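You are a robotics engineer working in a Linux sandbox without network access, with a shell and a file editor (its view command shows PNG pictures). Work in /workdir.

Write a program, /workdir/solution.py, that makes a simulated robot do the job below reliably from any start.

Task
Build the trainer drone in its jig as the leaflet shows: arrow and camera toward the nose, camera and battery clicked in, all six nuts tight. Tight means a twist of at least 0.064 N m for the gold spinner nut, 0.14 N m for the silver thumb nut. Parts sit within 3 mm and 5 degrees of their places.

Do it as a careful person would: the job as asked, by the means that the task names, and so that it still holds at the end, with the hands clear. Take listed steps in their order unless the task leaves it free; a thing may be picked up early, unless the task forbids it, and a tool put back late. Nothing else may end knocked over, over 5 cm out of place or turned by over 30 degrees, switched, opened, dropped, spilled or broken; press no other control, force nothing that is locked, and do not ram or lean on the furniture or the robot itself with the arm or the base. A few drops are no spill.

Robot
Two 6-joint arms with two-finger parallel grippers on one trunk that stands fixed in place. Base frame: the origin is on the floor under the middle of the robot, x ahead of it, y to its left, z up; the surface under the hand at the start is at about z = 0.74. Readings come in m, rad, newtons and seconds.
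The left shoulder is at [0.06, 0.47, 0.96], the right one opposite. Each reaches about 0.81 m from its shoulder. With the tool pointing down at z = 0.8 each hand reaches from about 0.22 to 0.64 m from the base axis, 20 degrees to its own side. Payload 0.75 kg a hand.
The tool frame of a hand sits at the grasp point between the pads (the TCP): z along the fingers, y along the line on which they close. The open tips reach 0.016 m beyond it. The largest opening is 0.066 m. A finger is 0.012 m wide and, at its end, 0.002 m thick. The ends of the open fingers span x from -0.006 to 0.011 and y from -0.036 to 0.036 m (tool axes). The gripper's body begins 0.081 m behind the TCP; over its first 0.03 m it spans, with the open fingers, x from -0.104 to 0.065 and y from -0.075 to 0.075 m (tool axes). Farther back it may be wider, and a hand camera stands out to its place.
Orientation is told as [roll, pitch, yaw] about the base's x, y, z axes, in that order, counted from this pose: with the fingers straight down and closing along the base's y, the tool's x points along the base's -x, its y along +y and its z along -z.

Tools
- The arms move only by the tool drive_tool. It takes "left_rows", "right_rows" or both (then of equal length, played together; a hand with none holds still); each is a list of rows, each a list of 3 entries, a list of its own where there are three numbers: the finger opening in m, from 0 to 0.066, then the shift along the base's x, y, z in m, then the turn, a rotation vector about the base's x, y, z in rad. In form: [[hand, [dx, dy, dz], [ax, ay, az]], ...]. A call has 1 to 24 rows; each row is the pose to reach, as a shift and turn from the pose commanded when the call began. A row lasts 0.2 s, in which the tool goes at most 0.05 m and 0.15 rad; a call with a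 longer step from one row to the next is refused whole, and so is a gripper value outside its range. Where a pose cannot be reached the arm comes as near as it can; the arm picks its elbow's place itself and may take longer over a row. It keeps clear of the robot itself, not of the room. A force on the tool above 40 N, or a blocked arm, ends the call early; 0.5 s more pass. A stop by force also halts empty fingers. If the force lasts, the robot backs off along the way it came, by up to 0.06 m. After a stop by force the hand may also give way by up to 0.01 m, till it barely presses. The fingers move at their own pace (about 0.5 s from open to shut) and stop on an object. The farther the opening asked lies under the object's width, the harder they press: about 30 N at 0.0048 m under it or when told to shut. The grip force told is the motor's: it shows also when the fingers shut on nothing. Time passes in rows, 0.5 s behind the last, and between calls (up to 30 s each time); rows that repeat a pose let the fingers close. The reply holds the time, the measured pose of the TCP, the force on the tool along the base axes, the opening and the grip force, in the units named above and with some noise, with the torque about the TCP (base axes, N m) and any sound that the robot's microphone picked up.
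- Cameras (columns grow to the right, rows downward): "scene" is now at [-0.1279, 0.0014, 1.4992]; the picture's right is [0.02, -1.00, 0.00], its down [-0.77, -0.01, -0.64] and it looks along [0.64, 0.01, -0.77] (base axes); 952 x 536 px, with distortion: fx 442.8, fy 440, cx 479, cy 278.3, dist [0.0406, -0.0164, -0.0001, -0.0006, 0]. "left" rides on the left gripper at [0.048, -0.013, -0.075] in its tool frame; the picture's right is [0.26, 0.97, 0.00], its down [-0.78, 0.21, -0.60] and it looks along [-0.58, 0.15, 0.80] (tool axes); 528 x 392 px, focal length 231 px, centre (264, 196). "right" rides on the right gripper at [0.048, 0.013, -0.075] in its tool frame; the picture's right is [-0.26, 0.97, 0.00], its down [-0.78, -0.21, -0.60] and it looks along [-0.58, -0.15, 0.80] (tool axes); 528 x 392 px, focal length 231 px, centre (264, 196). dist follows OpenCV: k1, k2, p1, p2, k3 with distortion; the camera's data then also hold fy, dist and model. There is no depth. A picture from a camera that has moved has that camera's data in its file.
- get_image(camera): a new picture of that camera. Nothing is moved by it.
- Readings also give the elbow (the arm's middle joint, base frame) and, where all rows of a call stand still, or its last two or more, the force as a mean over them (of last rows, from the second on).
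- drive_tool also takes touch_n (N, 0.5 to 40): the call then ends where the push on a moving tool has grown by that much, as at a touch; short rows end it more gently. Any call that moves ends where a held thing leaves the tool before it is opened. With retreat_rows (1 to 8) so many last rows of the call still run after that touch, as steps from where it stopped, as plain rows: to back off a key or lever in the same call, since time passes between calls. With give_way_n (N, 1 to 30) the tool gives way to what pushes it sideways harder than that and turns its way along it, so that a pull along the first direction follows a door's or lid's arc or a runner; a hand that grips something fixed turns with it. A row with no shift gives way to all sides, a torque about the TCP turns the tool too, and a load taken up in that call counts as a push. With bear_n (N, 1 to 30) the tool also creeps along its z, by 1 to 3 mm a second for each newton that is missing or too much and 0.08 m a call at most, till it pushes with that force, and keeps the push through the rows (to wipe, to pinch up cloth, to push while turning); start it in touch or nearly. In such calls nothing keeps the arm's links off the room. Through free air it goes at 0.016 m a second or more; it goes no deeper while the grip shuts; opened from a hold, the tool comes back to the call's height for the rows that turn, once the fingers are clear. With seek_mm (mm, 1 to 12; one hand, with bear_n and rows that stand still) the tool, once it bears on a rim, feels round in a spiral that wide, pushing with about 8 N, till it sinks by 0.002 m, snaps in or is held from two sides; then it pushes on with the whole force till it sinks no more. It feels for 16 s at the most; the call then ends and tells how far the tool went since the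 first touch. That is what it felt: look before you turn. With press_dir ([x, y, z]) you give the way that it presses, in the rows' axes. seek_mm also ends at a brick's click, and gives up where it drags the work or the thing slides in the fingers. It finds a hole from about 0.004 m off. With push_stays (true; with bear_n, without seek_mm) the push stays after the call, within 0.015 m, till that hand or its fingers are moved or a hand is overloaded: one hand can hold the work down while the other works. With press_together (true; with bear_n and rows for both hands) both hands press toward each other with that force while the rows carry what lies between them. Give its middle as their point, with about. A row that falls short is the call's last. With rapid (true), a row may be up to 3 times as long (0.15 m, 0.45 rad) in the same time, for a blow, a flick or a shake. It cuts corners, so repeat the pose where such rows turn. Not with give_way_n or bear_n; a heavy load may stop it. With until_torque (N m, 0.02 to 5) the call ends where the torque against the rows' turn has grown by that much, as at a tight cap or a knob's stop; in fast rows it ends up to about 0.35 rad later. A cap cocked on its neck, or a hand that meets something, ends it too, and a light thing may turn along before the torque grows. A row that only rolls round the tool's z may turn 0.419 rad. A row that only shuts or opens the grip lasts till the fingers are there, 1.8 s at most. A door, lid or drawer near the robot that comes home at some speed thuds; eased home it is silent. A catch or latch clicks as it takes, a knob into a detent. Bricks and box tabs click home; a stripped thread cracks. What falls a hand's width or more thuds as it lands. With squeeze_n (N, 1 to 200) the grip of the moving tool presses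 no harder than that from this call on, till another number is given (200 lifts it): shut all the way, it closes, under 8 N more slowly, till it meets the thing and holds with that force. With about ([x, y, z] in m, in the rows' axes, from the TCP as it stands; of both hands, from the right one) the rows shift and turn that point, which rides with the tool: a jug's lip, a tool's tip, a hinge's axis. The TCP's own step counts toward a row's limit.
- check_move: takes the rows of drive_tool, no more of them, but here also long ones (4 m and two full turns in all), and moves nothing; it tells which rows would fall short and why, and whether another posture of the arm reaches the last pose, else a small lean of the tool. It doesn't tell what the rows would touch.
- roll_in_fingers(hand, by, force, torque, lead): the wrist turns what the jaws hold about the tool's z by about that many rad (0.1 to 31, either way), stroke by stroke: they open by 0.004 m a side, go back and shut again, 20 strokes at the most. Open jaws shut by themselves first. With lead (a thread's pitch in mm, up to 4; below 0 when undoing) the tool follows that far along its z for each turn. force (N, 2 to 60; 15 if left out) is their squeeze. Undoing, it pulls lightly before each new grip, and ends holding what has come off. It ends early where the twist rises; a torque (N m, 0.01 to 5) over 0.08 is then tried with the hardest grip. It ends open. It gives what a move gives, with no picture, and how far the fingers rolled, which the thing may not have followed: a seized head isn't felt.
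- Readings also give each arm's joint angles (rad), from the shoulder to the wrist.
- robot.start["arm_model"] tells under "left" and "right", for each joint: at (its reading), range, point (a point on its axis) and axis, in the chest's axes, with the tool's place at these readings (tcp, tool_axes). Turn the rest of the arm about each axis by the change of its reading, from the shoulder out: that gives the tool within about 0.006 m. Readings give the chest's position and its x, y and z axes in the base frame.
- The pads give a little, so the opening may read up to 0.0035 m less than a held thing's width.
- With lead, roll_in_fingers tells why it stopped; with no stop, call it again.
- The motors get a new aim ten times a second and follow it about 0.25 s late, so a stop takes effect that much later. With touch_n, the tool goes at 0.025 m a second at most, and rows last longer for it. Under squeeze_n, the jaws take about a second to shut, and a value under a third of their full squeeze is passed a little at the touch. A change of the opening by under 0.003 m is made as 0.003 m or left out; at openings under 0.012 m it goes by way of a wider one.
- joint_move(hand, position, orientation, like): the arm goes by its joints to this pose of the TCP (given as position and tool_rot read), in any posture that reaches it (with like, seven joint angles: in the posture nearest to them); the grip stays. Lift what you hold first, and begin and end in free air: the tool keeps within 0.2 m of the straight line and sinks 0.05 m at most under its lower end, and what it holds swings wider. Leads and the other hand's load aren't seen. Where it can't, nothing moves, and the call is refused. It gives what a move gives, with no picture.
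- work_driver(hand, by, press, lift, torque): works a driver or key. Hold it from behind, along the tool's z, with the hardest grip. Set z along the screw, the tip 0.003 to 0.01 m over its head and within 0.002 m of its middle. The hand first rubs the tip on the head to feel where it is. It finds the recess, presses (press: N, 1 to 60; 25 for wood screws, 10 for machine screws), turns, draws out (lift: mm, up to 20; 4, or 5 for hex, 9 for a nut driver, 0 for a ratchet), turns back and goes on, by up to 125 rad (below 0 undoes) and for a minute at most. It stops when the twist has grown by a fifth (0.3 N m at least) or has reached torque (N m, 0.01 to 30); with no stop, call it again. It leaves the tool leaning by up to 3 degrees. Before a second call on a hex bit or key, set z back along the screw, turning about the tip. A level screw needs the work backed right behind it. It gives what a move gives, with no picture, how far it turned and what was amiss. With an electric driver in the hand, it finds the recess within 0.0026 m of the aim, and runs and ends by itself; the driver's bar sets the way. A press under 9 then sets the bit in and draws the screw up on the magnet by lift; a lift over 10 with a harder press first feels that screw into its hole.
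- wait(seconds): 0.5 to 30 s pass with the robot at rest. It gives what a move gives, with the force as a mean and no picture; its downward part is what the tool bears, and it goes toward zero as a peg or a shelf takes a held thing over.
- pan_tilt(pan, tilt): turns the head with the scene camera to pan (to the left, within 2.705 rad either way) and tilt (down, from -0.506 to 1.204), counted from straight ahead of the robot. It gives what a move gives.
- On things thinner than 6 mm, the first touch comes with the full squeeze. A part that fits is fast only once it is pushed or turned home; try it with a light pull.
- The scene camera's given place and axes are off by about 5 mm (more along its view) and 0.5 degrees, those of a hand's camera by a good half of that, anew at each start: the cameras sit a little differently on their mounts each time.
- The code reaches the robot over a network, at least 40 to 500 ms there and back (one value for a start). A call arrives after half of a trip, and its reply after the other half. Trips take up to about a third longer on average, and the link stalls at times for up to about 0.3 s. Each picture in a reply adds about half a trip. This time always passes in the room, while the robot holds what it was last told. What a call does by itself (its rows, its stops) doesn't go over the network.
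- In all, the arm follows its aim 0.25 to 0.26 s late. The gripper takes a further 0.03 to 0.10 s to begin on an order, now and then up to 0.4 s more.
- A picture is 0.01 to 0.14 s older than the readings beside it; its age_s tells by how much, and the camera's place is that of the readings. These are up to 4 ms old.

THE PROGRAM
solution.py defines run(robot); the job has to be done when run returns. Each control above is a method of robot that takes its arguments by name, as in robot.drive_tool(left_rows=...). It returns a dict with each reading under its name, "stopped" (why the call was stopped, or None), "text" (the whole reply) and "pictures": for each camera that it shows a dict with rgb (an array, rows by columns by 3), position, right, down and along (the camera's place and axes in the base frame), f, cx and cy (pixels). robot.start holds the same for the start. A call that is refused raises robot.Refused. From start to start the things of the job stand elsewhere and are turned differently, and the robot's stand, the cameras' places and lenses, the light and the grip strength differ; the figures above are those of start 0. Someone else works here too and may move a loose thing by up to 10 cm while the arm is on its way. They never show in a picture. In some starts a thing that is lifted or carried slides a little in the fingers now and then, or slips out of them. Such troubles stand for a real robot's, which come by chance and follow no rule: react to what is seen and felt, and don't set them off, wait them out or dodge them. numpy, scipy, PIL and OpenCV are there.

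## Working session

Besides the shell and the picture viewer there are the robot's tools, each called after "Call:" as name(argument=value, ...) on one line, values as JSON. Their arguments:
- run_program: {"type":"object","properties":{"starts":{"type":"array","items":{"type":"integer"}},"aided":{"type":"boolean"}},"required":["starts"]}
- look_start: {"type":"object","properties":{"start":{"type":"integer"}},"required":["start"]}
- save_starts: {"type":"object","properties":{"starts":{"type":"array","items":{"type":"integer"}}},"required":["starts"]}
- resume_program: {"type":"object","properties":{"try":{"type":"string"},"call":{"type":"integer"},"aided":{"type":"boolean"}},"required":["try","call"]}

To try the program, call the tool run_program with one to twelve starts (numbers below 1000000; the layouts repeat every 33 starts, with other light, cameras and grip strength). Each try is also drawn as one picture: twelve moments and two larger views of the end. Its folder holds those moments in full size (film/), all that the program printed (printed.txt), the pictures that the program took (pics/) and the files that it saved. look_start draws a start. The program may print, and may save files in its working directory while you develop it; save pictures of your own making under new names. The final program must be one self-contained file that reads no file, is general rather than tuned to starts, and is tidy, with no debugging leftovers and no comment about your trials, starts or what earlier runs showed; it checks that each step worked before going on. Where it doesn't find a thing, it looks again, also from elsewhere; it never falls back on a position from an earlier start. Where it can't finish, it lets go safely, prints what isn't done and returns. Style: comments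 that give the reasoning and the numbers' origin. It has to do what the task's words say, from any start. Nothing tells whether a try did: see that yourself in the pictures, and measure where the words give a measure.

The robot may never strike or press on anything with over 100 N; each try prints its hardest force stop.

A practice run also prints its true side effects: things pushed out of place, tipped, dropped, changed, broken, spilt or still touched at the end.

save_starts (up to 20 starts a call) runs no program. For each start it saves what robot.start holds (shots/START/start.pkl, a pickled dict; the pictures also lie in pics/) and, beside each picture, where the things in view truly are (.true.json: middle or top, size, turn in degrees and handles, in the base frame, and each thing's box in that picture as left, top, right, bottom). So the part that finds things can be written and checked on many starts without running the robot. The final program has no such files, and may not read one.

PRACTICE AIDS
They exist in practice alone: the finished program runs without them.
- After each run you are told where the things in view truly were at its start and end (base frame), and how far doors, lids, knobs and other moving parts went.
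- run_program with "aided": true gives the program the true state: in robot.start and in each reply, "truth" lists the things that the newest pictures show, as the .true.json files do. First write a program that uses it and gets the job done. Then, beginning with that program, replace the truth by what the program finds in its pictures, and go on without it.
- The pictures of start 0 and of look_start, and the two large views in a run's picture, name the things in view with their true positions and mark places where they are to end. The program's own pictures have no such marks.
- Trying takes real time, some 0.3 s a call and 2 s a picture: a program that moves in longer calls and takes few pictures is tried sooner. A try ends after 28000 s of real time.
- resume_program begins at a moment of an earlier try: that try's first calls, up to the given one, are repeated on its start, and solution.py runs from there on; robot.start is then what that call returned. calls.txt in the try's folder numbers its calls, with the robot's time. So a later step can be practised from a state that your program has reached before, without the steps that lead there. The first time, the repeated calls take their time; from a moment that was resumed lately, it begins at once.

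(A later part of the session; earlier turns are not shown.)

View /workdir/tmp/m.png

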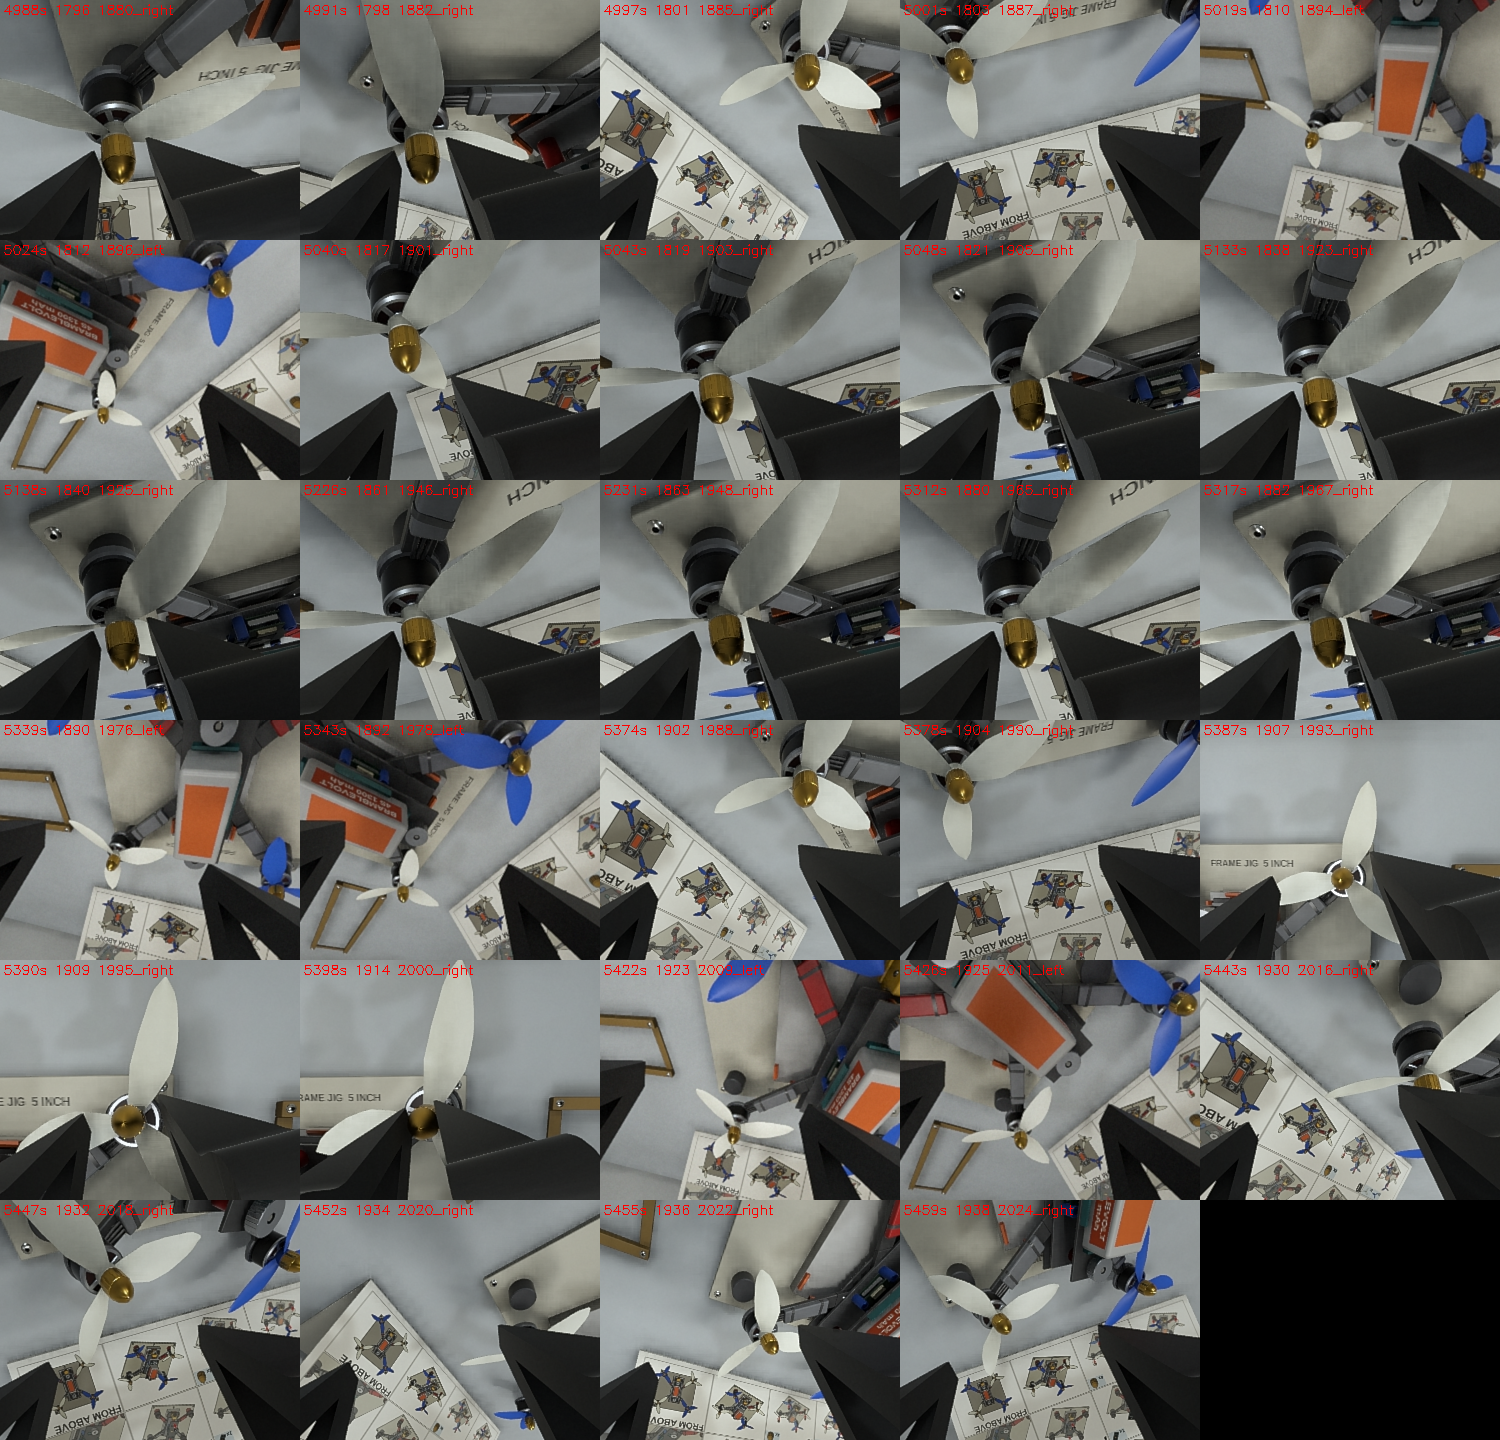

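```bash
cd /workdir; cat dev/view.py; ls tmp/*.py | tr '\n' ' '
```

```text
from shape import *
from paints import *
#--


class View:
    """A picture as from a pinhole camera at pose T, with colours relative to the bare table's."""

    def __init__(self, picture, white, T=None):
        rgb = picture['rgb']
        self.f, self.centre = picture['f'], np.array([picture['cx'], picture['cy']]) - 0.5
        if 'dist' in picture:
            K = np.array([[self.f, 0, self.centre[0]], [0, picture['fy'], self.centre[1]], [0, 0, 1]])
            pinhole = K.copy()
            pinhole[1, 1] = self.f
            maps = cv2.initUndistortRectifyMap(K, np.array(picture['dist'], float), None, pinhole,
                                               rgb.shape[1::-1], cv2.CV_32FC1)
            rgb = cv2.remap(rgb, *maps, cv2.INTER_CUBIC, borderMode=cv2.BORDER_REPLICATE)
        self.rgb, self.white = rgb, np.float32(white)
        self.size = np.array(rgb.shape[1::-1])
        self.T = camera_pose(picture) if T is None else T
        self.covered = np.zeros(rgb.shape[:2], np.uint8)

    @property
    def eye(self):
        return self.T[:3, 3]

    @property
    def image(self):
        return self.rgb / self.white

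    def cropped(self, centre, radius):
        """The part of the picture that shows a ball, or None if there is none."""
        uv = self.pixels(centre + radius * np.array([(x, y, z) for x in (-1, 1) for y in (-1, 1) for z in (-0.4, 0.6)]))
        (u0, v0), (u1, v1) = np.clip([uv.min(0), uv.max(0)], 0, self.size).astype(int)
        if min(u1 - u0, v1 - v0) < 12:
            return None
        view = copy.copy(self)
        view.rgb, view.covered = self.rgb[v0:v1, u0:u1], self.covered[v0:v1, u0:u1]
        view.centre, view.size = self.centre - (u0, v0), np.array([u1 - u0, v1 - v0])
        return view

    def mask(self, bodies):
        """Marks the pixels that bodies cover."""
        mask = np.zeros(self.rgb.shape[:2], np.uint8)
        for shape, T in bodies:
            for low, high, _, _ in shape.solids:
                corners = apply(T, np.vstack([low, high]))
                if ((corners - self.eye) @ self.T[:3, 2]).min() > 0:
                    uv = np.clip(self.pixels(corners), -9999, 9999)
                    cv2.fillConvexPoly(mask, cv2.convexHull(np.rint(uv).astype(np.int32)), 1)
        return mask

    def pixels(self, points):
        c = (points - self.eye) @ self.T[:3, :3]
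        return c[..., :2] / np.maximum(c[..., 2:], 1e-4) * self.f + self.centre

    def rays(self, uv):
        xy = (np.asarray(uv, float) - self.centre) / self.f
        return unit(np.concatenate([xy, np.ones_like(xy[..., :1])], -1)) @ self.T[:3, :3].T

    def shows(self, uv, margin=2):
        inside = np.all((uv >= margin) & (uv <= self.size - 1 - margin), -1)
        u, v = np.moveaxis(np.clip(np.rint(uv), 0, self.size - 1).astype(int), -1, 0)
        return inside & (self.covered[v, u] == 0)

    def colours(self, uv):
        """The colours at a table of image points (rows, columns, 2)."""
        return cv2.remap(self.rgb, uv.astype(np.float32), None, cv2.INTER_LINEAR, borderMode=cv2.BORDER_REPLICATE) / self.white

    def cast(self, bodies, uv):
        """For each pixel: the distance, the body and its solid (-1: none), and the paint seen there."""
        rays = self.rays(uv)
        far = np.full(len(rays), np.inf)
        body, solid, paint = (np.full(len(rays), v) for v in (-1, -1, UNKNOWN))
        for i, (shape, T) in enumerate(bodies):
            to = apply(T, shape.middle) - self.eye
            near = np.flatnonzero(to @ to - (rays @ to) ** 2 < shape.radius ** 2)
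            if len(near):
                t, which = shape.cast(apply(inv(T), self.eye), rays[near] @ T[:3, :3])
                hit = t < far[near]
                near, which = near[hit], which[hit]
                far[near], body[near], solid[near], paint[near] = t[hit], i, which, shape.paint[which]
        return far, body, solid, paint


def camera_pose(picture):
    axes = np.array([picture[k] for k in ('right', 'down', 'along')], float).T
    u, _, vt = np.linalg.svd(axes)
    return pose(u @ vt, picture['position'])


class Outline:
    """Points along the edges of a shape that a view should show, and the image edges found across them."""

    def __init__(self, view, shape, T, others, most):
        eye = apply(inv(T), view.eye)
        front1, front2 = (((eye - shape.a) * n).sum(1) > 0 for n in (shape.n1, shape.n2))
        edge = np.flatnonzero((front1 != front2) | (front1 & shape.sharp))
        a, b = (view.pixels(apply(T, p[edge])) for p in (shape.a, shape.b))
        length = np.minimum(norm(b - a), 600.0) * np.all((np.maximum(a, b) > 0) & (np.minimum(a, b) < view.size), 1)
        ends = np.cumsum(length)
        step = max(1.5, ends[-1] / (3 * most))
        at = np.arange(step / 2, ends[-1], step)
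        k = np.searchsorted(ends, at)
        edge, share = edge[k], 1 - (ends[k] - at) / length[k]
        points = shape.a[edge] + (shape.b - shape.a)[edge] * share[:, None]
        across = unit((b - a)[k] @ [[0, -1], [1, 0]])
        uv = view.pixels(apply(T, points))
        keep = np.flatnonzero(view.shows(uv))
        sides = np.vstack([uv[keep] + s * across[keep] for s in (-0.3, 0.3)])
        _, body, solid, paint = (x.reshape(2, -1) for x in view.cast([(shape, T)] + others, sides))
        own = (body == 0) & (solid == shape.owner[edge[keep]])
        keep, paint = keep[own.any(0)], paint[:, own.any(0)]
        self.view, self.paints, self.step, self.edge = view, paint, step, edge[keep]
        self.points, self.uv, self.across = points[keep], uv[keep], across[keep]
        # A stripe of paint under 1.5 px wide blurs into its neighbours, and its edges count for little.
        wider = view.cast([(shape, T)] + others, np.vstack([self.uv + s * self.across for s in (-1.5, 1.5)]))[3]
        self.weight = CONTRAST[paint[0], paint[1]] * np.where((wider.reshape(2, -1) == paint).all(0), 1, 0.3)

    def search(self, reach):
        """Keeps, for each point, the few image edges within reach whose two sides suit its paints best."""
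        offsets = np.arange(-2 * reach - 4, 2 * reach + 5) / 2
        line = self.uv[:, None] + offsets[:, None] * self.across[:, None]
        along = (self.across @ [[0, -1], [1, 0]])[:, None]
        profile = sum(self.view.colours(line + s * along) for s in (-1, 0, 1)) / 3
        slope = norm(profile[:, 5:-1] + profile[:, 4:-2] - profile[:, 2:-4] - profile[:, 1:-5]) / 2
        before, here, after = slope[:, :-2], slope[:, 1:-1], slope[:, 2:]
        peak = (here > before) & (here >= after) & self.view.shows(line[:, 4:-4], 1)
        where = offsets[4:-4] + 0.25 * (after - before) / np.maximum(2 * here - before - after, 1e-6)
        behind, ahead = profile[:, 1:-7], profile[:, 7:-1]
        strength = (here / (0.15 + (behind + ahead).mean(2) / 2)) ** 2
        worth = peak * strength / (strength + 0.15 ** 2)
        worth *= suits(behind, self.paints[0][:, None]) * suits(ahead, self.paints[1][:, None])
        best = np.argsort(-worth, 1)[:, :4]
        self.worth, self.found = np.take_along_axis(worth, best, 1), np.take_along_axis(where, best, 1)
        self.found[self.worth == 0] = 0

    def pull(self, points, spread):
        """The mean gap from each projected point to the image edges near it, and the trust in it (0 to 1)."""
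        gaps = self.found - ((self.view.pixels(points) - self.uv) * self.across).sum(1)[:, None]
        w = self.worth * np.exp(-0.5 * (gaps / spread) ** 2)
        total = w.sum(1)
        return (w * gaps).sum(1) / (total + 1e-9), total / (total + 0.15)

    def jacobian(self, points, centre):
        """How far the points move across their edges (px) for a shift and a turn about a centre."""
        c = (points - self.view.eye) @ self.view.T[:3, :3]
        g = np.column_stack([self.across, -(self.across * c[:, :2]).sum(1) / c[:, 2]]) * self.view.f / c[:, 2:]
        g = g @ self.view.T[:3, :3].T
        return np.hstack([g, np.cross(points - centre, g)])


def fit(views, shape, T, others, sd, reaches=(6, 3, 2), most=300, prior=None, pivot=None):
    """Moves a shape from pose T onto the image edges.

    sd (shifts, then turns about the pivot, in the world's axes) is how far it may lie from the prior pose.
    Returns the pose, the share of its outline that was found, and that outline's length in px.
    """
    prior, pivot = T if prior is None else prior, shape.middle if pivot is None else pivot
    stiffness = np.diag(1 / np.square(sd))
    match = length = 0.0
    for reach in reaches:
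        outlines = [o for o in (Outline(v, shape, T, others, most) for v in views) if len(o.uv) > 5]
        if not outlines:
            return T, 0.0, 0.0
        for o in outlines:
            o.search(reach)
        for spread in np.geomspace(0.6 * reach, max(0.6, 0.2 * reach), 5):
            centre = apply(T, pivot)
            away = np.r_[centre - apply(prior, pivot), turn_of(T[:3, :3] @ prior[:3, :3].T)]
            H, g, match, length = stiffness.copy(), -stiffness @ away, 0.0, 0.0
            for o in outlines:
                points = apply(T, o.points)
                gap, trust = o.pull(points, spread)
                J = o.jacobian(points, centre)
                # Neighbouring points share their errors: some 6 px of edge count as one measurement.
                w = trust * o.weight * min(1.0, o.step / 6) / (0.7 * spread) ** 2
                H += J.T @ (J * w[:, None])
                g += J.T @ (gap * w)
                match += trust @ o.weight * o.step
                length += o.weight.sum() * o.step
            d = np.linalg.solve(H, g)
            T = shifted(turned(T, rot(d[3:]), centre), d[:3])
    return T, match / max(length, 1e-6), length
tmp/built.py tmp/cal6.py tmp/cv.py tmp/e1.py tmp/e100.py tmp/e101.py tmp/e102.py tmp/e2.py tmp/e3.py tmp/e4.py tmp/e5.py tmp/e50.py tmp/e51.py tmp/e52.py tmp/e53.py tmp/e54.py tmp/e55.py tmp/e56.py tmp/e6.py tmp/e60.py tmp/e61.py tmp/e62.py tmp/e63.py tmp/ed.py tmp/endnuts.py tmp/endpics.py tmp/ld.py tmp/lint.py tmp/map.py tmp/mock.py tmp/mont.py tmp/nv.py tmp/pc.py tmp/pk.py tmp/plot.py tmp/rp.py tmp/s.py tmp/so.py tmp/sol_055.py tmp/sol_test.py tmp/stub.py tmp/sum.py tmp/sv.py tmp/t1.py tmp/t10.py tmp/t100.py tmp/t101.py tmp/t102.py tmp/t103.py tmp/t104.py tmp/t105.py tmp/t106.py tmp/t107.py tmp/t11.py tmp/t110.py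 tmp/t111.py tmp/t112.py tmp/t113.py tmp/t114.py tmp/t115.py tmp/t12.py tmp/t120.py tmp/t121.py tmp/t122.py tmp/t123.py tmp/t124.py tmp/t125.py tmp/t126.py tmp/t127.py tmp/t128.py tmp/t129.py tmp/t13.py tmp/t130.py tmp/t14.py tmp/t15.py tmp/t16.py tmp/t17.py tmp/t18.py tmp/t19.py tmp/t2.py tmp/t20.py tmp/t21.py tmp/t22.py tmp/t23.py tmp/t24.py tmp/t25.py tmp/t26.py tmp/t27.py tmp/t28.py tmp/t29.py tmp/t3.py tmp/t30.py tmp/t31.py tmp/t32.py tmp/t33.py tmp/t34.py tmp/t35.py tmp/t4.py tmp/t40.py tmp/t41.py tmp/t42.py tmp/t43.py tmp/t44.py tmp/t45.py tmp/t5.py tmp/t50.py tmp/t6.py tmp/t60.py tmp/t61.py tmp/t62.py tmp/t63.py tmp/t64.py tmp/t65.py tmp/t66.py tmp/t67.py tmp/t68.py tmp/t69.py tmp/t7.py tmp/t70.py tmp/t71.py tmp/t72.py tmp/t73.py tmp/t74.py tmp/t8.py tmp/t80.py tmp/t81.py tmp/t82.py tmp/t83.py tmp/t84.py tmp/t85.py tmp/t86.py tmp/t87.py tmp/t88.py tmp/t89.py tmp/t9.py tmp/t90.py tmp/t90h.py tmp/t91.py tmp/t92.py tmp/t93.py tmp/t94.py tmp/t95.py tmp/tab.py tmp/tidy.py tmp/u1.py tmp/u2.py tmp/zoom.py 
```

```bash
cd /workdir; cat dev/work.py
```

```text
from plan import *
#--


def raised(hand, T, level):
    """The joints with the tool lifted to a level, and drawn in as far as the reach demands."""
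    inward = unit((SHOULDER[hand.side] - T[:3, 3]) * (1, 1, 0))
    for pull in np.arange(0, 0.15, 0.01) if level > T[2, 3] else ():
        q = hand.joints_for(shifted(T, UP * (level - T[2, 3]) + pull * inward))
        if reachable(q):
            return q
    return hand.joints_for(T)


def clearance(hand, room, path):
    """How high the hand and its load pass over things along a path of joint angles."""
    tools = np.array([hand.tool_at(q) for q in path])
    points = hand_at(tools, max(hand.width, hand.opening))
    if hand.load:
        shape = hand.load.kind.shape
        load = apply(hand.load.T, np.vstack([shape.a, (shape.a + shape.b) / 2, shape.core]))
        points = np.hstack([points, load @ tools[:, :3, :3].transpose(0, 2, 1) + tools[:, None, :3, 3]])
    return room.headroom(points, 10).min()


def route(hand, room, goal):
    """A way to a pose: straight up, across at the lowest level that clears all by 25 mm, and straight down."""
    start, best, path = hand.T, -np.inf, None
    for level in TABLE + np.arange(0.05, 0.34, 0.02):
        up, over = raised(hand, start, level), raised(hand, goal, level)
        across = hand.swing(over, up)
        free = clearance(hand, room, np.vstack([up, across]))
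        if free > best:
            best, path = free, [hand.line(hand.tool_at(up), 0.15), across, hand.line(goal, 0.15, hand.tool_at(over))]
        if free > 0.025:
            break
    return np.vstack(path)


def arrow_way(board, shots):
    """The board's pose, turned so that its white arrow and sockets lie where the pictures show them."""
    ways = [Part(BOARD, board.T @ pose(rot_z(k * math.pi / 2))) for k in range(4)]
    log('   arrow', np.array([way.painted(shots) for way in ways]))  #D
    return max(ways, key=lambda way: way.painted(shots)).T


class Worker(Bench):
    """Carries parts about the bench."""

    def bodies(self, *but):
        return [(DISC, part.T) if part.spins else part.body for part in self.things if part not in but]

    def room(self, *but):
        return Room(self.bodies(*but))

    def around(self, part):
        return nearby([other for other in self.things if other is not part], part.middle, 0.08)

    def nearest(self, point):
        return min(self.hands, key=lambda hand: norm(point - SHOULDER[hand.side]))

    def lift(self, hand):
        """Goes straight up. In free air the hand also learns anew which pose it was last told."""
        hand.go(hand.tool_at(raised(hand, hand.T, hand.T[2, 3] + HOVER)), 0.06)

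    def rest(self, hands):
        for hand in hands:
            if np.abs(hand.q - park(hand)).max() > 0.1:
                hand.follow(route(hand, self.room(), hand.tool_at(park(hand))))

    def travel(self, hand, goal):
        self.rest(other for other in self.hands if other is not hand)
        if hand.doubt > 3:
            self.lift(hand)
        hand.follow(route(hand, self.room(), goal))

    def overlook(self, hand, point, distance, headings=(0.5, -0.5)):
        """Pictures of a point from above, from its two sides."""
        room, shots, hand.opening = self.room(), [], WIDEST
        for heading in headings:
            for d in distance + np.arange(0, 0.16, 0.02):
                q = outlook(hand, point, d, tool_turn(bearing(hand, point) + heading, 0), (264 + 150 * heading, 80), TABLE)
                if q is not None and clearance(hand, room, [q]) > 0.025:
                    self.travel(hand, hand.tool_at(q))
                    shots.append(hand.look())
                    break
        return shots

    def examine(self, hand, part):
        """Measures a loose part closely. Returns whether it is there; a sliver of outline is no proof of that."""
        kind, others = part.kind, self.around(part)
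        shots = self.overlook(hand, part.middle, max(0.15, 2.5 * kind.shape.radius))
        seen = look_for(kind, shots, [part.T[:3, :3]] + kind.rests * (len(kind.rests) > 1), part.T, 0.01, others, (0, 0.004))
        if kind in PROPS:
            flipped = seen.T @ FLIPPED
            log('   sides', seen.match, look_for(kind, shots, [flipped[:3, :3]], flipped, 0.01, others, (0, 0.004)).match, seen.T[2, 2])  #D
            seen = max(seen, look_for(kind, shots, [flipped[:3, :3]], flipped, 0.01, others, (0, 0.004)), key=lambda part: part.match)
        if not kind.fold and shots:
            # A nut shows so few edges, and so many glints, that it is also tried in every way that it can lie.
            starts = (kind.resting(rot_z(yaw) @ R, seen.middle[:2]) for R in kind.rests + kind.falls for yaw in np.arange(0, 6.2, 0.52))
            T = max((fit(shots, kind.shape, T, others, [0.005, 0.005, 0.001, 0.002, 0.002, 0.2], (10, 5, 3), 80) for T in starts),
                    key=lambda found: found[1])[0]
            seen = max(seen, Part(kind, T, agreement(shots, kind, T, others)), key=lambda part: part.match)
        level, tilt = kind.levelled(seen.T)
        log('inspect', kind.name, show(inv(part.T) @ seen.T), seen.match, 'foot', seen.foot * 1e3, 'tilt', math.degrees(tilt), 'at', seen.middle)  #D
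        # A nut's glints let it pass for a tilted one, though it rolls off whatever it could lean on.
        if tilt < (0.2 if kind.fold else 0.8) and shots:
            level = fit(shots, kind.shape, level, others, [0.003] * 3 + [0.002, 0.002, 0.05], (4, 3, 2))[0]
            flat = Part(kind, level, agreement(shots, kind, level, others))
            log('   flat', flat.match, 'foot', flat.foot * 1e3)  #D
            seen = flat if flat.match > seen.match - (0.03 if kind.fold else 0.1) else seen
        for shot in shots: note('inspect ' + kind.name, shot, [seen.body], others)  #D
        log('   in view', np.array([in_view(shot, kind, seen.T, others) for shot in shots]))  #D
        if (seen.match < kind.sure - 0.1 or any(seen.clashes(other) for other in self.fixtures[:1] + self.built)
                or all(in_view(shot, kind, seen.T, others) < 0.3 for shot in shots)):
            return False
        seen.T = shifted(seen.T, max(0, -seen.foot) * UP)
        part.T, part.match, part.inspected = arrow_way(seen, shots) if kind is BOARD else seen.T, seen.match, True
        return True

    def inspect(self, hand, part):
        if not self.examine(hand, part):
            # What has once passed for a thumb nut, such as a motor's grey bell, would do so again.
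            self.phantoms += [part] * (part.kind is THUMB_NUT)
            self.lose(part)

    def lose(self, part):
        for parts in (self.loose, self.built):
            if part in parts:
                parts.remove(part)
        self.last_seen[part.kind] = part.T
        raise Trouble(f'the {part.kind.name} is not where it should be')

    def sweep(self, hand, stagger):
        """Pictures from 0.27 m of all of the bench that a hand reaches. The fingers hide a different part of each."""
        s, room, shots = MIRROR[hand.side], self.room(), []
        hand.opening, depths = WIDEST, np.arange(0.25, 0.7, 0.11)
        for x, y in [(x, y) for y, way in ((0.5, 1), (0.28, -1), (0.08, 1)) for x in depths[::way]]:
            target = np.array([x + stagger, -s * (y + stagger), TABLE])
            q = outlook(hand, target, 0.27, tool_turn((0.2 + 12 * stagger) * s, 0), (264, 70), TABLE + 0.14)
            if q is not None and clearance(hand, room, hand.swing(q)) > 0.015:
                hand.follow(hand.swing(q))
                shots.append(hand.look())
        self.rest([hand])
        return shots

    def look_through(self, kind, *where):
        """Takes stock of a missing kind and examines each new sighting, until one is true or none is left."""
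        wanted = self.missing(kind)
        for _ in range(5):
            known = list(self.loose)
            self.take_stock([kind], *where)
            false = [part for part in self.loose if part not in known and not self.examine(self.nearest(part.middle), part)]
            log('sighted', [(p.middle.round(3), p in false) for p in self.loose if p not in known])  #D
            self.loose, self.phantoms = [part for part in self.loose if part not in false], self.phantoms + false
            if not false or self.missing(kind) < wanted:
                return

    def survey(self, done, sought=None):
        """Takes stock of the whole bench, up to three times and from different places, until a test is passed."""
        shots = []
        for stagger in (0.0, 0.04, -0.04):
            if not done():
                self.rest(self.hands)
                fresh, scene = [shot for hand in self.hands for shot in self.sweep(hand, stagger)], scene_view(self.robot)
                scene.T, shots = self.scene_error @ scene.T, shots + fresh
                where = [scene] + fresh, shots, (0.52, 0), (0.32, 0.72)
                self.take_stock([kind for kind in [*KIT, RACK, PEG_BOARD] if kind is not sought], *where)
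                if sought:
                    self.look_through(sought, *where)
                log('survey', len(fresh), 'missing', [k.name for k in list(KIT) + [RACK, PEG_BOARD] if self.missing(k)])  #D

    def look_round(self, kind, T):
        """Looks for a missing part round a pose: on the table, on other things, and leaning on them."""
        wanted, point = self.missing(kind), apply(T, kind.shape.middle) * (1, 1, 0) + TABLE * UP
        shots = self.overlook(self.nearest(point), point, 0.28, (0.6, 0, -0.6))
        for shot in shots: note('search ' + kind.name, shot, [], [])  #D
        for aloft in (False, True):
            if self.missing(kind) == wanted:
                self.look_through(kind, shots, shots, point[:2], 0.17, aloft)
        if self.missing(kind) == wanted and kind.fold:
            fall = max(0, self.room().headroom(apply(T, kind.shape.core), 0))
            part = look_askew(kind, shots, shifted(T, -fall * UP), nearby(self.things, point, 0.1))
            log('askew', part.middle, part.match)  #D
            if part.match > min(kind.sure + 0.08, 0.68) and is_plausible(part, shots, self.things):
                self.loose.append(part)

    def grasp(self, hand, part, grip):
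        """Takes hold of a part, looking at it twice more on the way down. Returns its pose in the tool's frame."""
        kind, grips, others = part.kind, grips_of(part.kind), self.around(part)
        hold, width, first, shots = grips.T[grip], grips.width[grip], part.T, []

        def look():
            shots.append(hand.look())
            part.T = fit(shots, kind.shape, part.T, others, [1.5 * MM, 1.5 * MM, MM, 0.003, 0.003, 0.02], (4, 3, 2), prior=first)[0]
            log('refit', show(inv(first) @ part.T), agreement(shots[-1:], kind, part.T, others), part.match)  #D
            note('refit ' + kind.name, shots[-1], [part.body], others)  #D
            if agreement(shots[-1:], kind, part.T, others) < 0.45 * part.match:
                raise Trouble(f'the {kind.name} has moved')

        # Should this try fail, the next one is to prefer another grip.
        self.penalty[kind] = self.penalty.get(kind, 0.0) + 0.4 * grips.like(grip)
        hand.opening = min(WIDEST, width + 0.03)
        self.travel(hand, shifted(part.T @ hold, HOVER * UP))
        look()
        room = self.room(part)
        # A finger on a propeller has to come down near the hub, where the blade is low, and is aimed before it touches.
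        spares = (0.006,) if kind in PROPS and grips.cost[grip] < ROUGH else (0.018, 0.013, 0.008)
        above = 4 * MM * UP * (kind in PROPS)
        hand.opening = min(WIDEST, width + next((spare for spare in spares if room.headroom(
            hand_at([part.T @ hold], width + spare), 3)[0] > -0.5 * MM), spares[-1]))
        hand.go(shifted(part.T @ hold, above), 0.06, free=kind in PROPS)
        look()
        if hand.settle(shifted(part.T @ hold, above)) > 5 * MM:
            raise Trouble(f'the fingers do not get round the {kind.name}')
        if kind in PROPS:
            hand.go(shifted(part.T @ hold, -2 * MM * UP), 0.03, free=False)
        log('grasp miss', show(inv(part.T @ hold) @ hand.T))  #D
        hand.send([0.0] * 5, squeeze_n=16 if kind in PROPS else 200)
        log('closed', hand.width * 1e3, 'of', width * 1e3, show(inv(part.T @ hold) @ hand.T))  #D
        if not hand.grips(width):
            raise Trouble(f'the fingers missed the {kind.name}')
        # The fingers draw the part to the middle between them.
        held = inv(hand.T) @ part.T
        held[1, 3] -= apply(held, grips.centre[grip])[1]
        return held

    def take(self, hand, part, grip):
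        held = self.grasp(hand, part, grip)
        self.loose.remove(part)
        hand.load, hand.expected, hand.held_width, hand.best_match = Part(part.kind, held), held, hand.width, 0.0
        hand.go(shifted(hand.T, HOVER * UP), 0.06, free=False)
        self.weigh_up(hand, hand.look())

    def weigh_up(self, hand, shot):
        """Measures how the load lies in the fingers. It turns most easily about the line on which they close."""
        load, view, fingers = hand.load, shot.bare(hand.mount), [(shot.fingers, np.eye(4))]
        if not hand.grips(hand.held_width):
            raise Trouble(f'the {load.kind.name} has slipped out')
        tight = np.array([0.7 * MM, 0.3 * MM, 0.7 * MM, 0.005, 0.008, 0.015])
        loose = np.array([2 * MM, 0.5 * MM, 2 * MM, 0.06, 0.08, 0.08])

        def best(starts, sd, reaches):
            return max((fit([view], load.kind.shape, T, fingers, sd, reaches, 200, pivot=apply(inv(T), PAD))[:2] for T in starts),
                       key=lambda found: found[1])

        def slid(angles, shifts=((0, 0, 0),)):
            return [shifted(turned(hand.expected, rot_y(angle), PAD), np.array(shift) * MM) for angle in angles for shift in shifts]

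        T, match = best([hand.expected], tight, (4, 3, 2))
        d = lambda T: show(pose(T[:3, :3] @ hand.expected[:3, :3].T, apply(T @ inv(hand.expected), PAD) - PAD))  #D
        log('in hand', d(T), match, hand.width * 1e3)  #D
        # Wider searches, each made only if the match has fallen far enough, and believed only if it gains enough.
        wide = slid(np.arange(-0.6, 0.61, 0.15), [(0, 0, 0), (0, 0, 5), (4, 0, 0), (-4, 0, 0)]), loose, (9, 5, 3, 2)
        if load.kind in PROPS:
            searches = [(0.02, 0.0, [hand.expected @ pose(rot_z(yaw)) for yaw in np.arange(-0.4, 0.41, 0.1)], loose, (8, 5, 3, 2)),
                        (0.12, 0.07, *wide)]
        elif load.kind.shape.radius < 0.045:
            # A small part shifts but hardly turns, while its glints and round edges would pass for those of a tilted one.
            searches = [(-1.0, 0.04, slid([0], [(2, 0, 0), (-2, 0, 0), (4, 0, 0), (-4, 0, 0), (0, 0, 3)]), tight, (4, 3, 2)),
                        (0.2 if load.kind.fold else 0.3, 0.2, *wide)]
        else:
            # What is held by a stud, a tube or a motor also turns about that.
            swung = [turned(hand.expected, rot(angle * hand.expected[:3, 2]), PAD) for angle in np.arange(-0.48, 0.49, 0.08)]
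            searches = [(0.02, 0.02, slid((-0.14, -0.08, -0.04, 0.04, 0.08, 0.14)), tight * (1, 1, 1, 2, 3, 2), (6, 3, 2)),
                        (0.06, 0.04, swung, tight * (1, 1, 1, 6, 4, 3), (9, 5, 3, 2)), (0.12, 0.12, *wide)]
        for fall, gain, starts, sd, reaches in searches:
            if match < load.match - fall:
                found, better = best(starts, sd, reaches)
                log('   slid', d(found), better)  #D
                if better > max(match + gain, 0.4):
                    T, match, hand.expected = found, better, found
        note('held ' + load.kind.name, view, [(load.kind.shape, T)], fingers)  #D
        load.T, load.match, hand.best_match = T, match, max(match, hand.best_match)

    def easiest(self, hand, places):
        """Of some places for the load, each a pose and a cost, the one that suits the way in which it is held."""
        tools = np.array([T for T, _ in places]) @ inv(hand.load.T)
        above = tools + np.outer(np.r_[UP, 0], [0, 0, 0, 0.03])
        cost = np.maximum(strain(hand, tools), strain(hand, above)) + [cost for _, cost in places]
        k = np.argsort(cost)[:100]
        room, widths = self.room(), np.full(len(k), hand.width)
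        cost[k] += np.minimum(5, crowding(room, tools[k], widths)) + 0.5 * (room.headroom(hand_at(tools[k], widths + 0.012), 2) < 3.5 * MM)
        k = k[cost[k].argmin()]
        if not np.isfinite(cost[k]):
            raise Trouble(f'the {hand.load.kind.name} cannot be brought there as it is held')
        return places[k][0]

    def let_go(self, hand):
        """Stops pushing, so that the hand does not spring on, and opens the fingers."""
        hand.send([hand.idle(hand.q)] * 2 + [hand.width + 0.012] * 3)
        hand.load = None

    def set_down(self, hand, goal):
        """Lowers the load until the bench bears it, 3 mm past where it should touch."""
        load = hand.load
        self.travel(hand, shifted(goal, 0.025 * UP) @ inv(load.T))
        self.weigh_up(hand, hand.look())
        goal = self.easiest(hand, [(goal, 0)])
        hand.go(shifted(goal, -0.003 * UP) @ inv(load.T), 0.04, free=False)
        log('set down', show(inv(goal) @ hand.T @ load.T))  #D
        self.let_go(hand)
        self.loose.append(Part(load.kind, goal))
        self.lift(hand)

    def topple(self, hand, goal):
        """Lets go of the load while it leans on its lower edge, and draws the fingers from under it."""
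        load = hand.load
        self.travel(hand, goal @ inv(load.T))
        mark(self, 'topple')  #D
        hand.load, self.last_seen[load.kind] = None, load.kind.resting(np.eye(3), apply(goal, load.kind.shape.middle)[:2])
        hand.send([WIDEST] * 4)
        hand.go(backed_off(hand.T), 0.06, free=False)
        self.lift(hand)

    def put_aside(self, hand):
        """Sets the load down on a free spot: as it usually lies if the grip allows that, or else as it is held."""
        load, room = hand.load, self.room()
        places = resting_places(load.kind, room, self.jig, load.kind.rests)
        held = (hand.T @ load.T)[:3, :3]
        self.set_down(hand, self.easiest(hand, places + [
            (load.kind.resting(rot_z(yaw_of(T)) @ held, apply(T, load.kind.shape.middle)[:2]), 3 + cost) for T, cost in places]))

    def recover(self):
        """After a mishap: lifts the hands clear, sets down what they still hold, and notes where the rest was lost."""
        for hand in self.hands:
            if hand.load and not hand.grips(hand.held_width):
                self.last_seen[hand.load.kind], hand.load = hand.T @ hand.load.T, None
            if not hand.load and hand.opening < hand.width + 0.004:
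                self.let_go(hand)
        for hand in self.hands:
            if clearance(hand, self.room(), [hand.q]) < 0.03 or hand.doubt > 3:
                self.lift(hand)
            if hand.load:
                self.put_aside(hand)
```

```bash
cd /workdir; cat dev/hand.py | head -330; cat runs/055_start175/pics/1894_left.json; head -c 1500 runs/055_start175/calls.txt
```

```text
from find import *
#--
# The point of the pads that is set on a hold: 3 mm up from the fingertips, in the middle of their width.
PAD = np.array([3.0, 0, 13.0]) * MM


class Trouble(Exception):
    """Something did not go as it should; the step is to be looked at afresh."""


class Stopped(Trouble):
    """The robot ended a move early: by force, by torque, or because the load left the fingers."""


class Missing(Trouble):
    """A search of the whole bench has not turned up a part."""


def reachable(q):
    return np.all((q > LOWEST) & (q < HIGHEST), -1)


def heard(reply, *sounds):
    return any(sound in line for line in reply.get('text', '').splitlines() if line.startswith('heard') for sound in sounds)


def between(A, B, share):
    return pose(rot(share * turn_of(B[:3, :3] @ A[:3, :3].T)) @ A[:3, :3], A[:3, 3] + share * (B[:3, 3] - A[:3, 3]))


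def gap(A, B):
    """How far apart two poses are: in m, and in rad."""
    return norm(A[:3, 3] - B[:3, 3]), norm(turn_of(A[:3, :3] @ B[:3, :3].T))


class Hand:
    """One arm, steered by where its tool truly is: the joints' readings plus their calibrated offsets."""

    def __init__(self, robot, side):
        self.robot, self.side, self.clicked = robot, side, False
        self.calibrate(np.zeros(15))
        self.take(robot.start)
        self.opening = WIDEST
        self.lose_aim()
        self.told_mount = self.mount = inv(self.reading) @ camera_pose(robot.start['pictures'][side])
        self.white = self.load = self.expected = self.held_width = self.best_match = None

    def calibrate(self, errors):
        """errors: the joints' offsets, a shift of the shoulder, and a shift and a turn of the tool on its wrist."""
        self.errors, self.offsets = errors, errors[:6]
        self.base, self.tip = pose(None, errors[6:9]), pose(rot(errors[12:]), errors[9:12])

    def tool_at(self, q):
        return self.base @ forward(self.side, q) @ self.tip

    def joints_for(self, T):
        return inverse(self.side, inv(self.base) @ T @ inv(self.tip))

    def take(self, reply):
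        side = self.side
        turn = Rotation.from_euler('xyz', reply[side + '_tool_rot']).as_matrix()
        self.reading = pose(turn @ DOWN, reply[side + '_position'])
        self.width, self.reply = reply[side + '_width'], reply
        self.clicked = self.clicked or heard(reply, 'snap', 'click')

    @property
    def q(self):
        return inverse(self.side, self.reading) + self.offsets

    @property
    def T(self):
        return self.tool_at(self.q)

    def lag(self, q, way):
        """How far each joint comes to rest from its aim, after moving up (way 1), down (-1) or not at all (0).

        Sag and friction were measured in free air; the shoulder's both grow with the reach.
        """
        reach = norm(forward(self.side, q)[:2, 3] - SHOULDER[self.side][:2])
        sag = np.array([0, 7 + 40 * reach, 5, -1, 0.5, 0]) / 1000
        friction = np.array([2.5, 11 + 18 * reach, 5, 2, 4.5, 2.2]) / 1000
        return sag - way * friction

    def send(self, steps, **options):
        """Plays a list of steps, each an aim for the joints or an opening."""
        todo, last = [], self.aim
        for step in steps:
            T = last
            if np.isscalar(step):
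                self.opening = float(np.clip(step, 0, WIDEST))
            else:
                T = forward(self.side, np.clip(step - self.offsets, *STOPS))
            shift, turn = gap(T, last)
            # A row may take 0.05 m and 0.15 rad.
            count = int(max(shift / 0.049, turn / 0.148)) + 1
            todo += [(self.opening, between(last, T, (k + 1) / count)) for k in range(count)]
            last = T
        for first in range(0, len(todo), 24):
            chunk = todo[first:first + 24]
            rows = [[opening, (T[:3, 3] - self.aim[:3, 3]).tolist(), turn_of(T[:3, :3] @ self.aim[:3, :3].T).tolist()]
                    for opening, T in chunk]
            self.take(self.robot.drive_tool(**{self.side + '_rows': rows}, **options))
            self.opening, self.aim = chunk[-1]
            if self.reply['stopped']:
                self.lose_aim()
                raise Stopped(f'the {self.side} hand was stopped: {self.reply["stopped"]}')

    def lose_aim(self):
        """At the start and after a stop, the pose last commanded is known only to lie within the joints' slack."""
        self.aim, self.doubt = forward(self.side, self.idle(self.q) - self.offsets), 20.0

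    def learn_aim(self, q):
        """Corrects the belief in the commanded pose by where a free move to q has ended.

        doubt is the belief's variance in units of a move's own scatter, which is about 1 mm.
        """
        meant = forward(self.side, q - self.offsets)
        self.doubt = max(self.doubt + 0.05, gap(meant, self.reading)[0] / (2 * MM) - 1.5)
        gain = self.doubt / (self.doubt + 1)
        near = between(meant, self.reading, gain)
        self.aim = pose(near[:3, :3] @ meant[:3, :3].T @ self.aim[:3, :3], self.aim[:3, 3] + near[:3, 3] - meant[:3, 3])
        self.doubt *= 1 - gain

    def jump(self, q):
        """A joint move, which works from any posture and sets the commanded pose outright."""
        aim = self.idle(q) - self.offsets
        T = forward(self.side, aim)
        self.take(self.robot.joint_move(hand=self.side, position=T[:3, 3].tolist(), like=np.insert(aim, 2, 0).tolist(),
                                        orientation=Rotation.from_matrix(T[:3, :3] @ DOWN).as_euler('xyz').tolist()))
        self.aim, self.doubt = T, 2.0

    def leads(self, path):
        """Aims that take the joints along a path, each leading by the joint's lag. The first takes up the slack."""
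        moves, way, aims = np.ptp(path, axis=0) > 0.0008, np.zeros(6), []
        for q, step in zip(path, np.gradient(path, axis=0)):
            way = np.where(moves & (abs(step) > 1e-5), np.sign(step), way)
            aims.append(q - self.lag(q, way if aims else 0.8 * way))
        return aims

    def idle(self, q):
        """The aim that leaves the joints at q in the middle of their slack."""
        return q - self.lag(q, np.zeros(6))

    def follow(self, path, free=True):
        """Takes the joints along a path and waits two rows for them to arrive. free: it is to end touching nothing."""
        aims = self.leads(np.vstack([self.q, path]))
        self.send([*aims, aims[-1], aims[-1]])
        if free:
            self.learn_aim(path[-1])

    def line(self, goal, speed=0.1, start=None):
        """Joint angles along the straight way to a pose, row by row, slowing toward the end."""
        start = self.T if start is None else start
        shift, turn = gap(goal, start)
        rows = int(1.5 * max(shift, 0.2 * turn) / (0.2 * speed)) + 1
        shares = np.sin(np.arange(1, rows + 1) / rows * math.pi / 2)
        return self.joints_for(np.array([between(start, goal, s) for s in shares]))

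    def go(self, goal, speed=0.1, free=True):
        self.follow(self.line(goal, speed), free)

    def swing(self, q, start=None):
        """Joint angles along the way to q that turns all joints evenly."""
        start = self.q if start is None else start
        rows = int(np.max(abs(q - start) / (0.06, 0.06, 0.09, 0.12, 0.12, 0.125))) + 2
        return start + (q - start) * (np.arange(1, rows + 1) / rows)[:, None]

    def settle(self, goal):
        """Nudges the pads, twice at the most, to within a millimetre of a goal. Returns how far off they still are."""
        for _ in range(2):
            miss = apply(self.T, PAD) - apply(goal, PAD)
            log('  settle', miss * 1e3)  #D
            if max(norm(miss[:2]), abs(miss[2])) < MM:
                break
            self.go(goal, 0.03)
        return norm(apply(self.T, PAD) - apply(goal, PAD))

    def bear(self, newtons, **seek):
        """Presses straight down with a force for some three seconds, or while feeling round for a hole."""
        # Sinking into a hole and clicking home are told as stops, and the joints' friction can pass for 40 N.
        with contextlib.suppress(Stopped):
            self.send([self.opening] * (2 if seek else 12), bear_n=newtons, press_dir=[0, 0, -1], **seek)
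        log('bear', newtons, self.T[:3, 3] * 1e3, np.array(self.reply[self.side + '_wrist_force']))  #D
        self.lose_aim()

    def grips(self, width):
        """Whether the shut fingers have a thing of about that width between them. The pads give by up to 3.5 mm."""
        return min(width - 3.7 * MM, 0.7 * width) < self.width < width + 6 * MM

    def look(self):
        reply = self.robot.get_image(camera=self.side)
        self.clicked = self.clicked or heard(reply, 'snap', 'click')
        return Shot(self, reply['pictures'][self.side])

    def viewpoint(self, target, distance, R, uv=(264, 80)):
        """The tool's pose, turned by R, from which its camera shows a point at a pixel and a distance."""
        ray = unit(np.array([(uv[0] - 264) / 231, (uv[1] - 196) / 231, 1]))
        return pose(R, target - R @ apply(self.mount, ray * distance))


def table_colour(view):
    """The bare table fills most of the bench in any picture; the brighter half of it is out of the shadows."""
    grid = np.stack([*np.meshgrid(np.arange(0.28, 0.72, 0.01), np.arange(-0.5, 0.5, 0.01)), np.full((100, 44), TABLE)], -1)
    uv = view.pixels(grid)
    colours = view.colours(uv)[view.shows(uv)]
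    light = colours.mean(1)
    return np.median(colours[light >= np.median(light)], 0) if len(light) > 100 else None


class Shot(View):
    """A hand camera's picture, with the fingers in it marked as covered."""

    def __init__(self, hand, picture):
        super().__init__(picture, 1.0)
        self.hand, self.width = hand, hand.width  #D
        self.joints = inverse(hand.side, self.T @ inv(hand.told_mount))
        self.fingers = Shape(finger_solids(hand.width))
        self.tool = hand.tool_at(self.joints + hand.offsets)
        self.T = self.tool @ hand.mount
        self.covered = cv2.dilate(self.mask([(self.fingers, self.tool)]), np.ones((5, 5), np.uint8))
        self.table = table_colour(self)
        if hand.white is not None:
            self.white = hand.white

    def bare(self, T=None):
        """The same picture with nothing marked as covered, for things that lie in front of the fingers."""
        view = copy.copy(self)
        view.covered, view.T = np.zeros_like(self.covered), self.T if T is None else T
        return view
{"position": [0.3993, 0.0057, 0.9928], "right": [-0.0248, 0.9195, -0.3922], "down": [0.6165, 0.3229, 0.7181], "along": [0.787, -0.224, -0.5749], "f": 231.2, "cx": 264.0, "cy": 196.0, "age_s": 0.107}1 1.6 s drive_tool
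2 3.3 s drive_tool
3 6.0 s drive_tool
4 8.8 s drive_tool
5 10.7 s joint_move
6 13.1 s joint_move
7 14.3 s pan_tilt
8 14.5 s get_image
9 19.4 s drive_tool
10 19.6 s get_image
11 23.3 s drive_tool
12 23.5 s get_image
13 26.9 s drive_tool
14 27.1 s get_image
15 31.8 s drive_tool
16 32.0 s get_image
17 35.6 s drive_tool
18 35.9 s get_image
19 39.3 s drive_tool
20 39.5 s get_image
21 44.4 s drive_tool
22 44.6 s get_image
23 50.3 s drive_tool
24 54.6 s drive_tool
25 54.8 s get_image
26 58.3 s drive_tool
27 58.6 s get_image
28 62.2 s drive_tool
29 62.4 s get_image
30 67.4 s drive_tool
31 67.6 s get_image
32 71.2 s drive_tool
33 71.3 s get_image
34 74.8 s drive_tool
35 75.0 s get_image
36 79.9 s drive_tool
37 80.1 s get_image
38 85.7 s drive_tool
39 88.4 s drive_tool
40 90.1 s drive_tool
41 92.2 s drive_tool
42 92.4 s get_image
43 95.4 s drive_tool
44 95.6 s get_image
45 98.4 s drive_tool
46 98.6 s get_image
47 101.9 s drive_tool
48 102.2 s get_image
49 104.4 s drive_tool
50 104.5 s get_image
51 107.3 s drive_tool
52 107.5 s get_image
53 109.7 s drive_tool
54 109.9 s get_image
55 112.9 s drive_tool
56 113.1 s get_image
57 115.8 s drive_tool
58 116.0 s get_image
59 118.6 s drive_tool
60 118.8 s get_image
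61 122.2 s drive_tool
62 122.3 s get_image
63 124.7 s drive_tool
64 124.9 s get_image
65 127.0 s drive_tool
66 127.2 s get_image
67 129.2 s drive_tool
68 129.4 s get_image
69 131.4 s drive_tool
70 131.6 s get_image
71 137.2 s drive_tool
72 138.5 s drive_tool
73 140.
```

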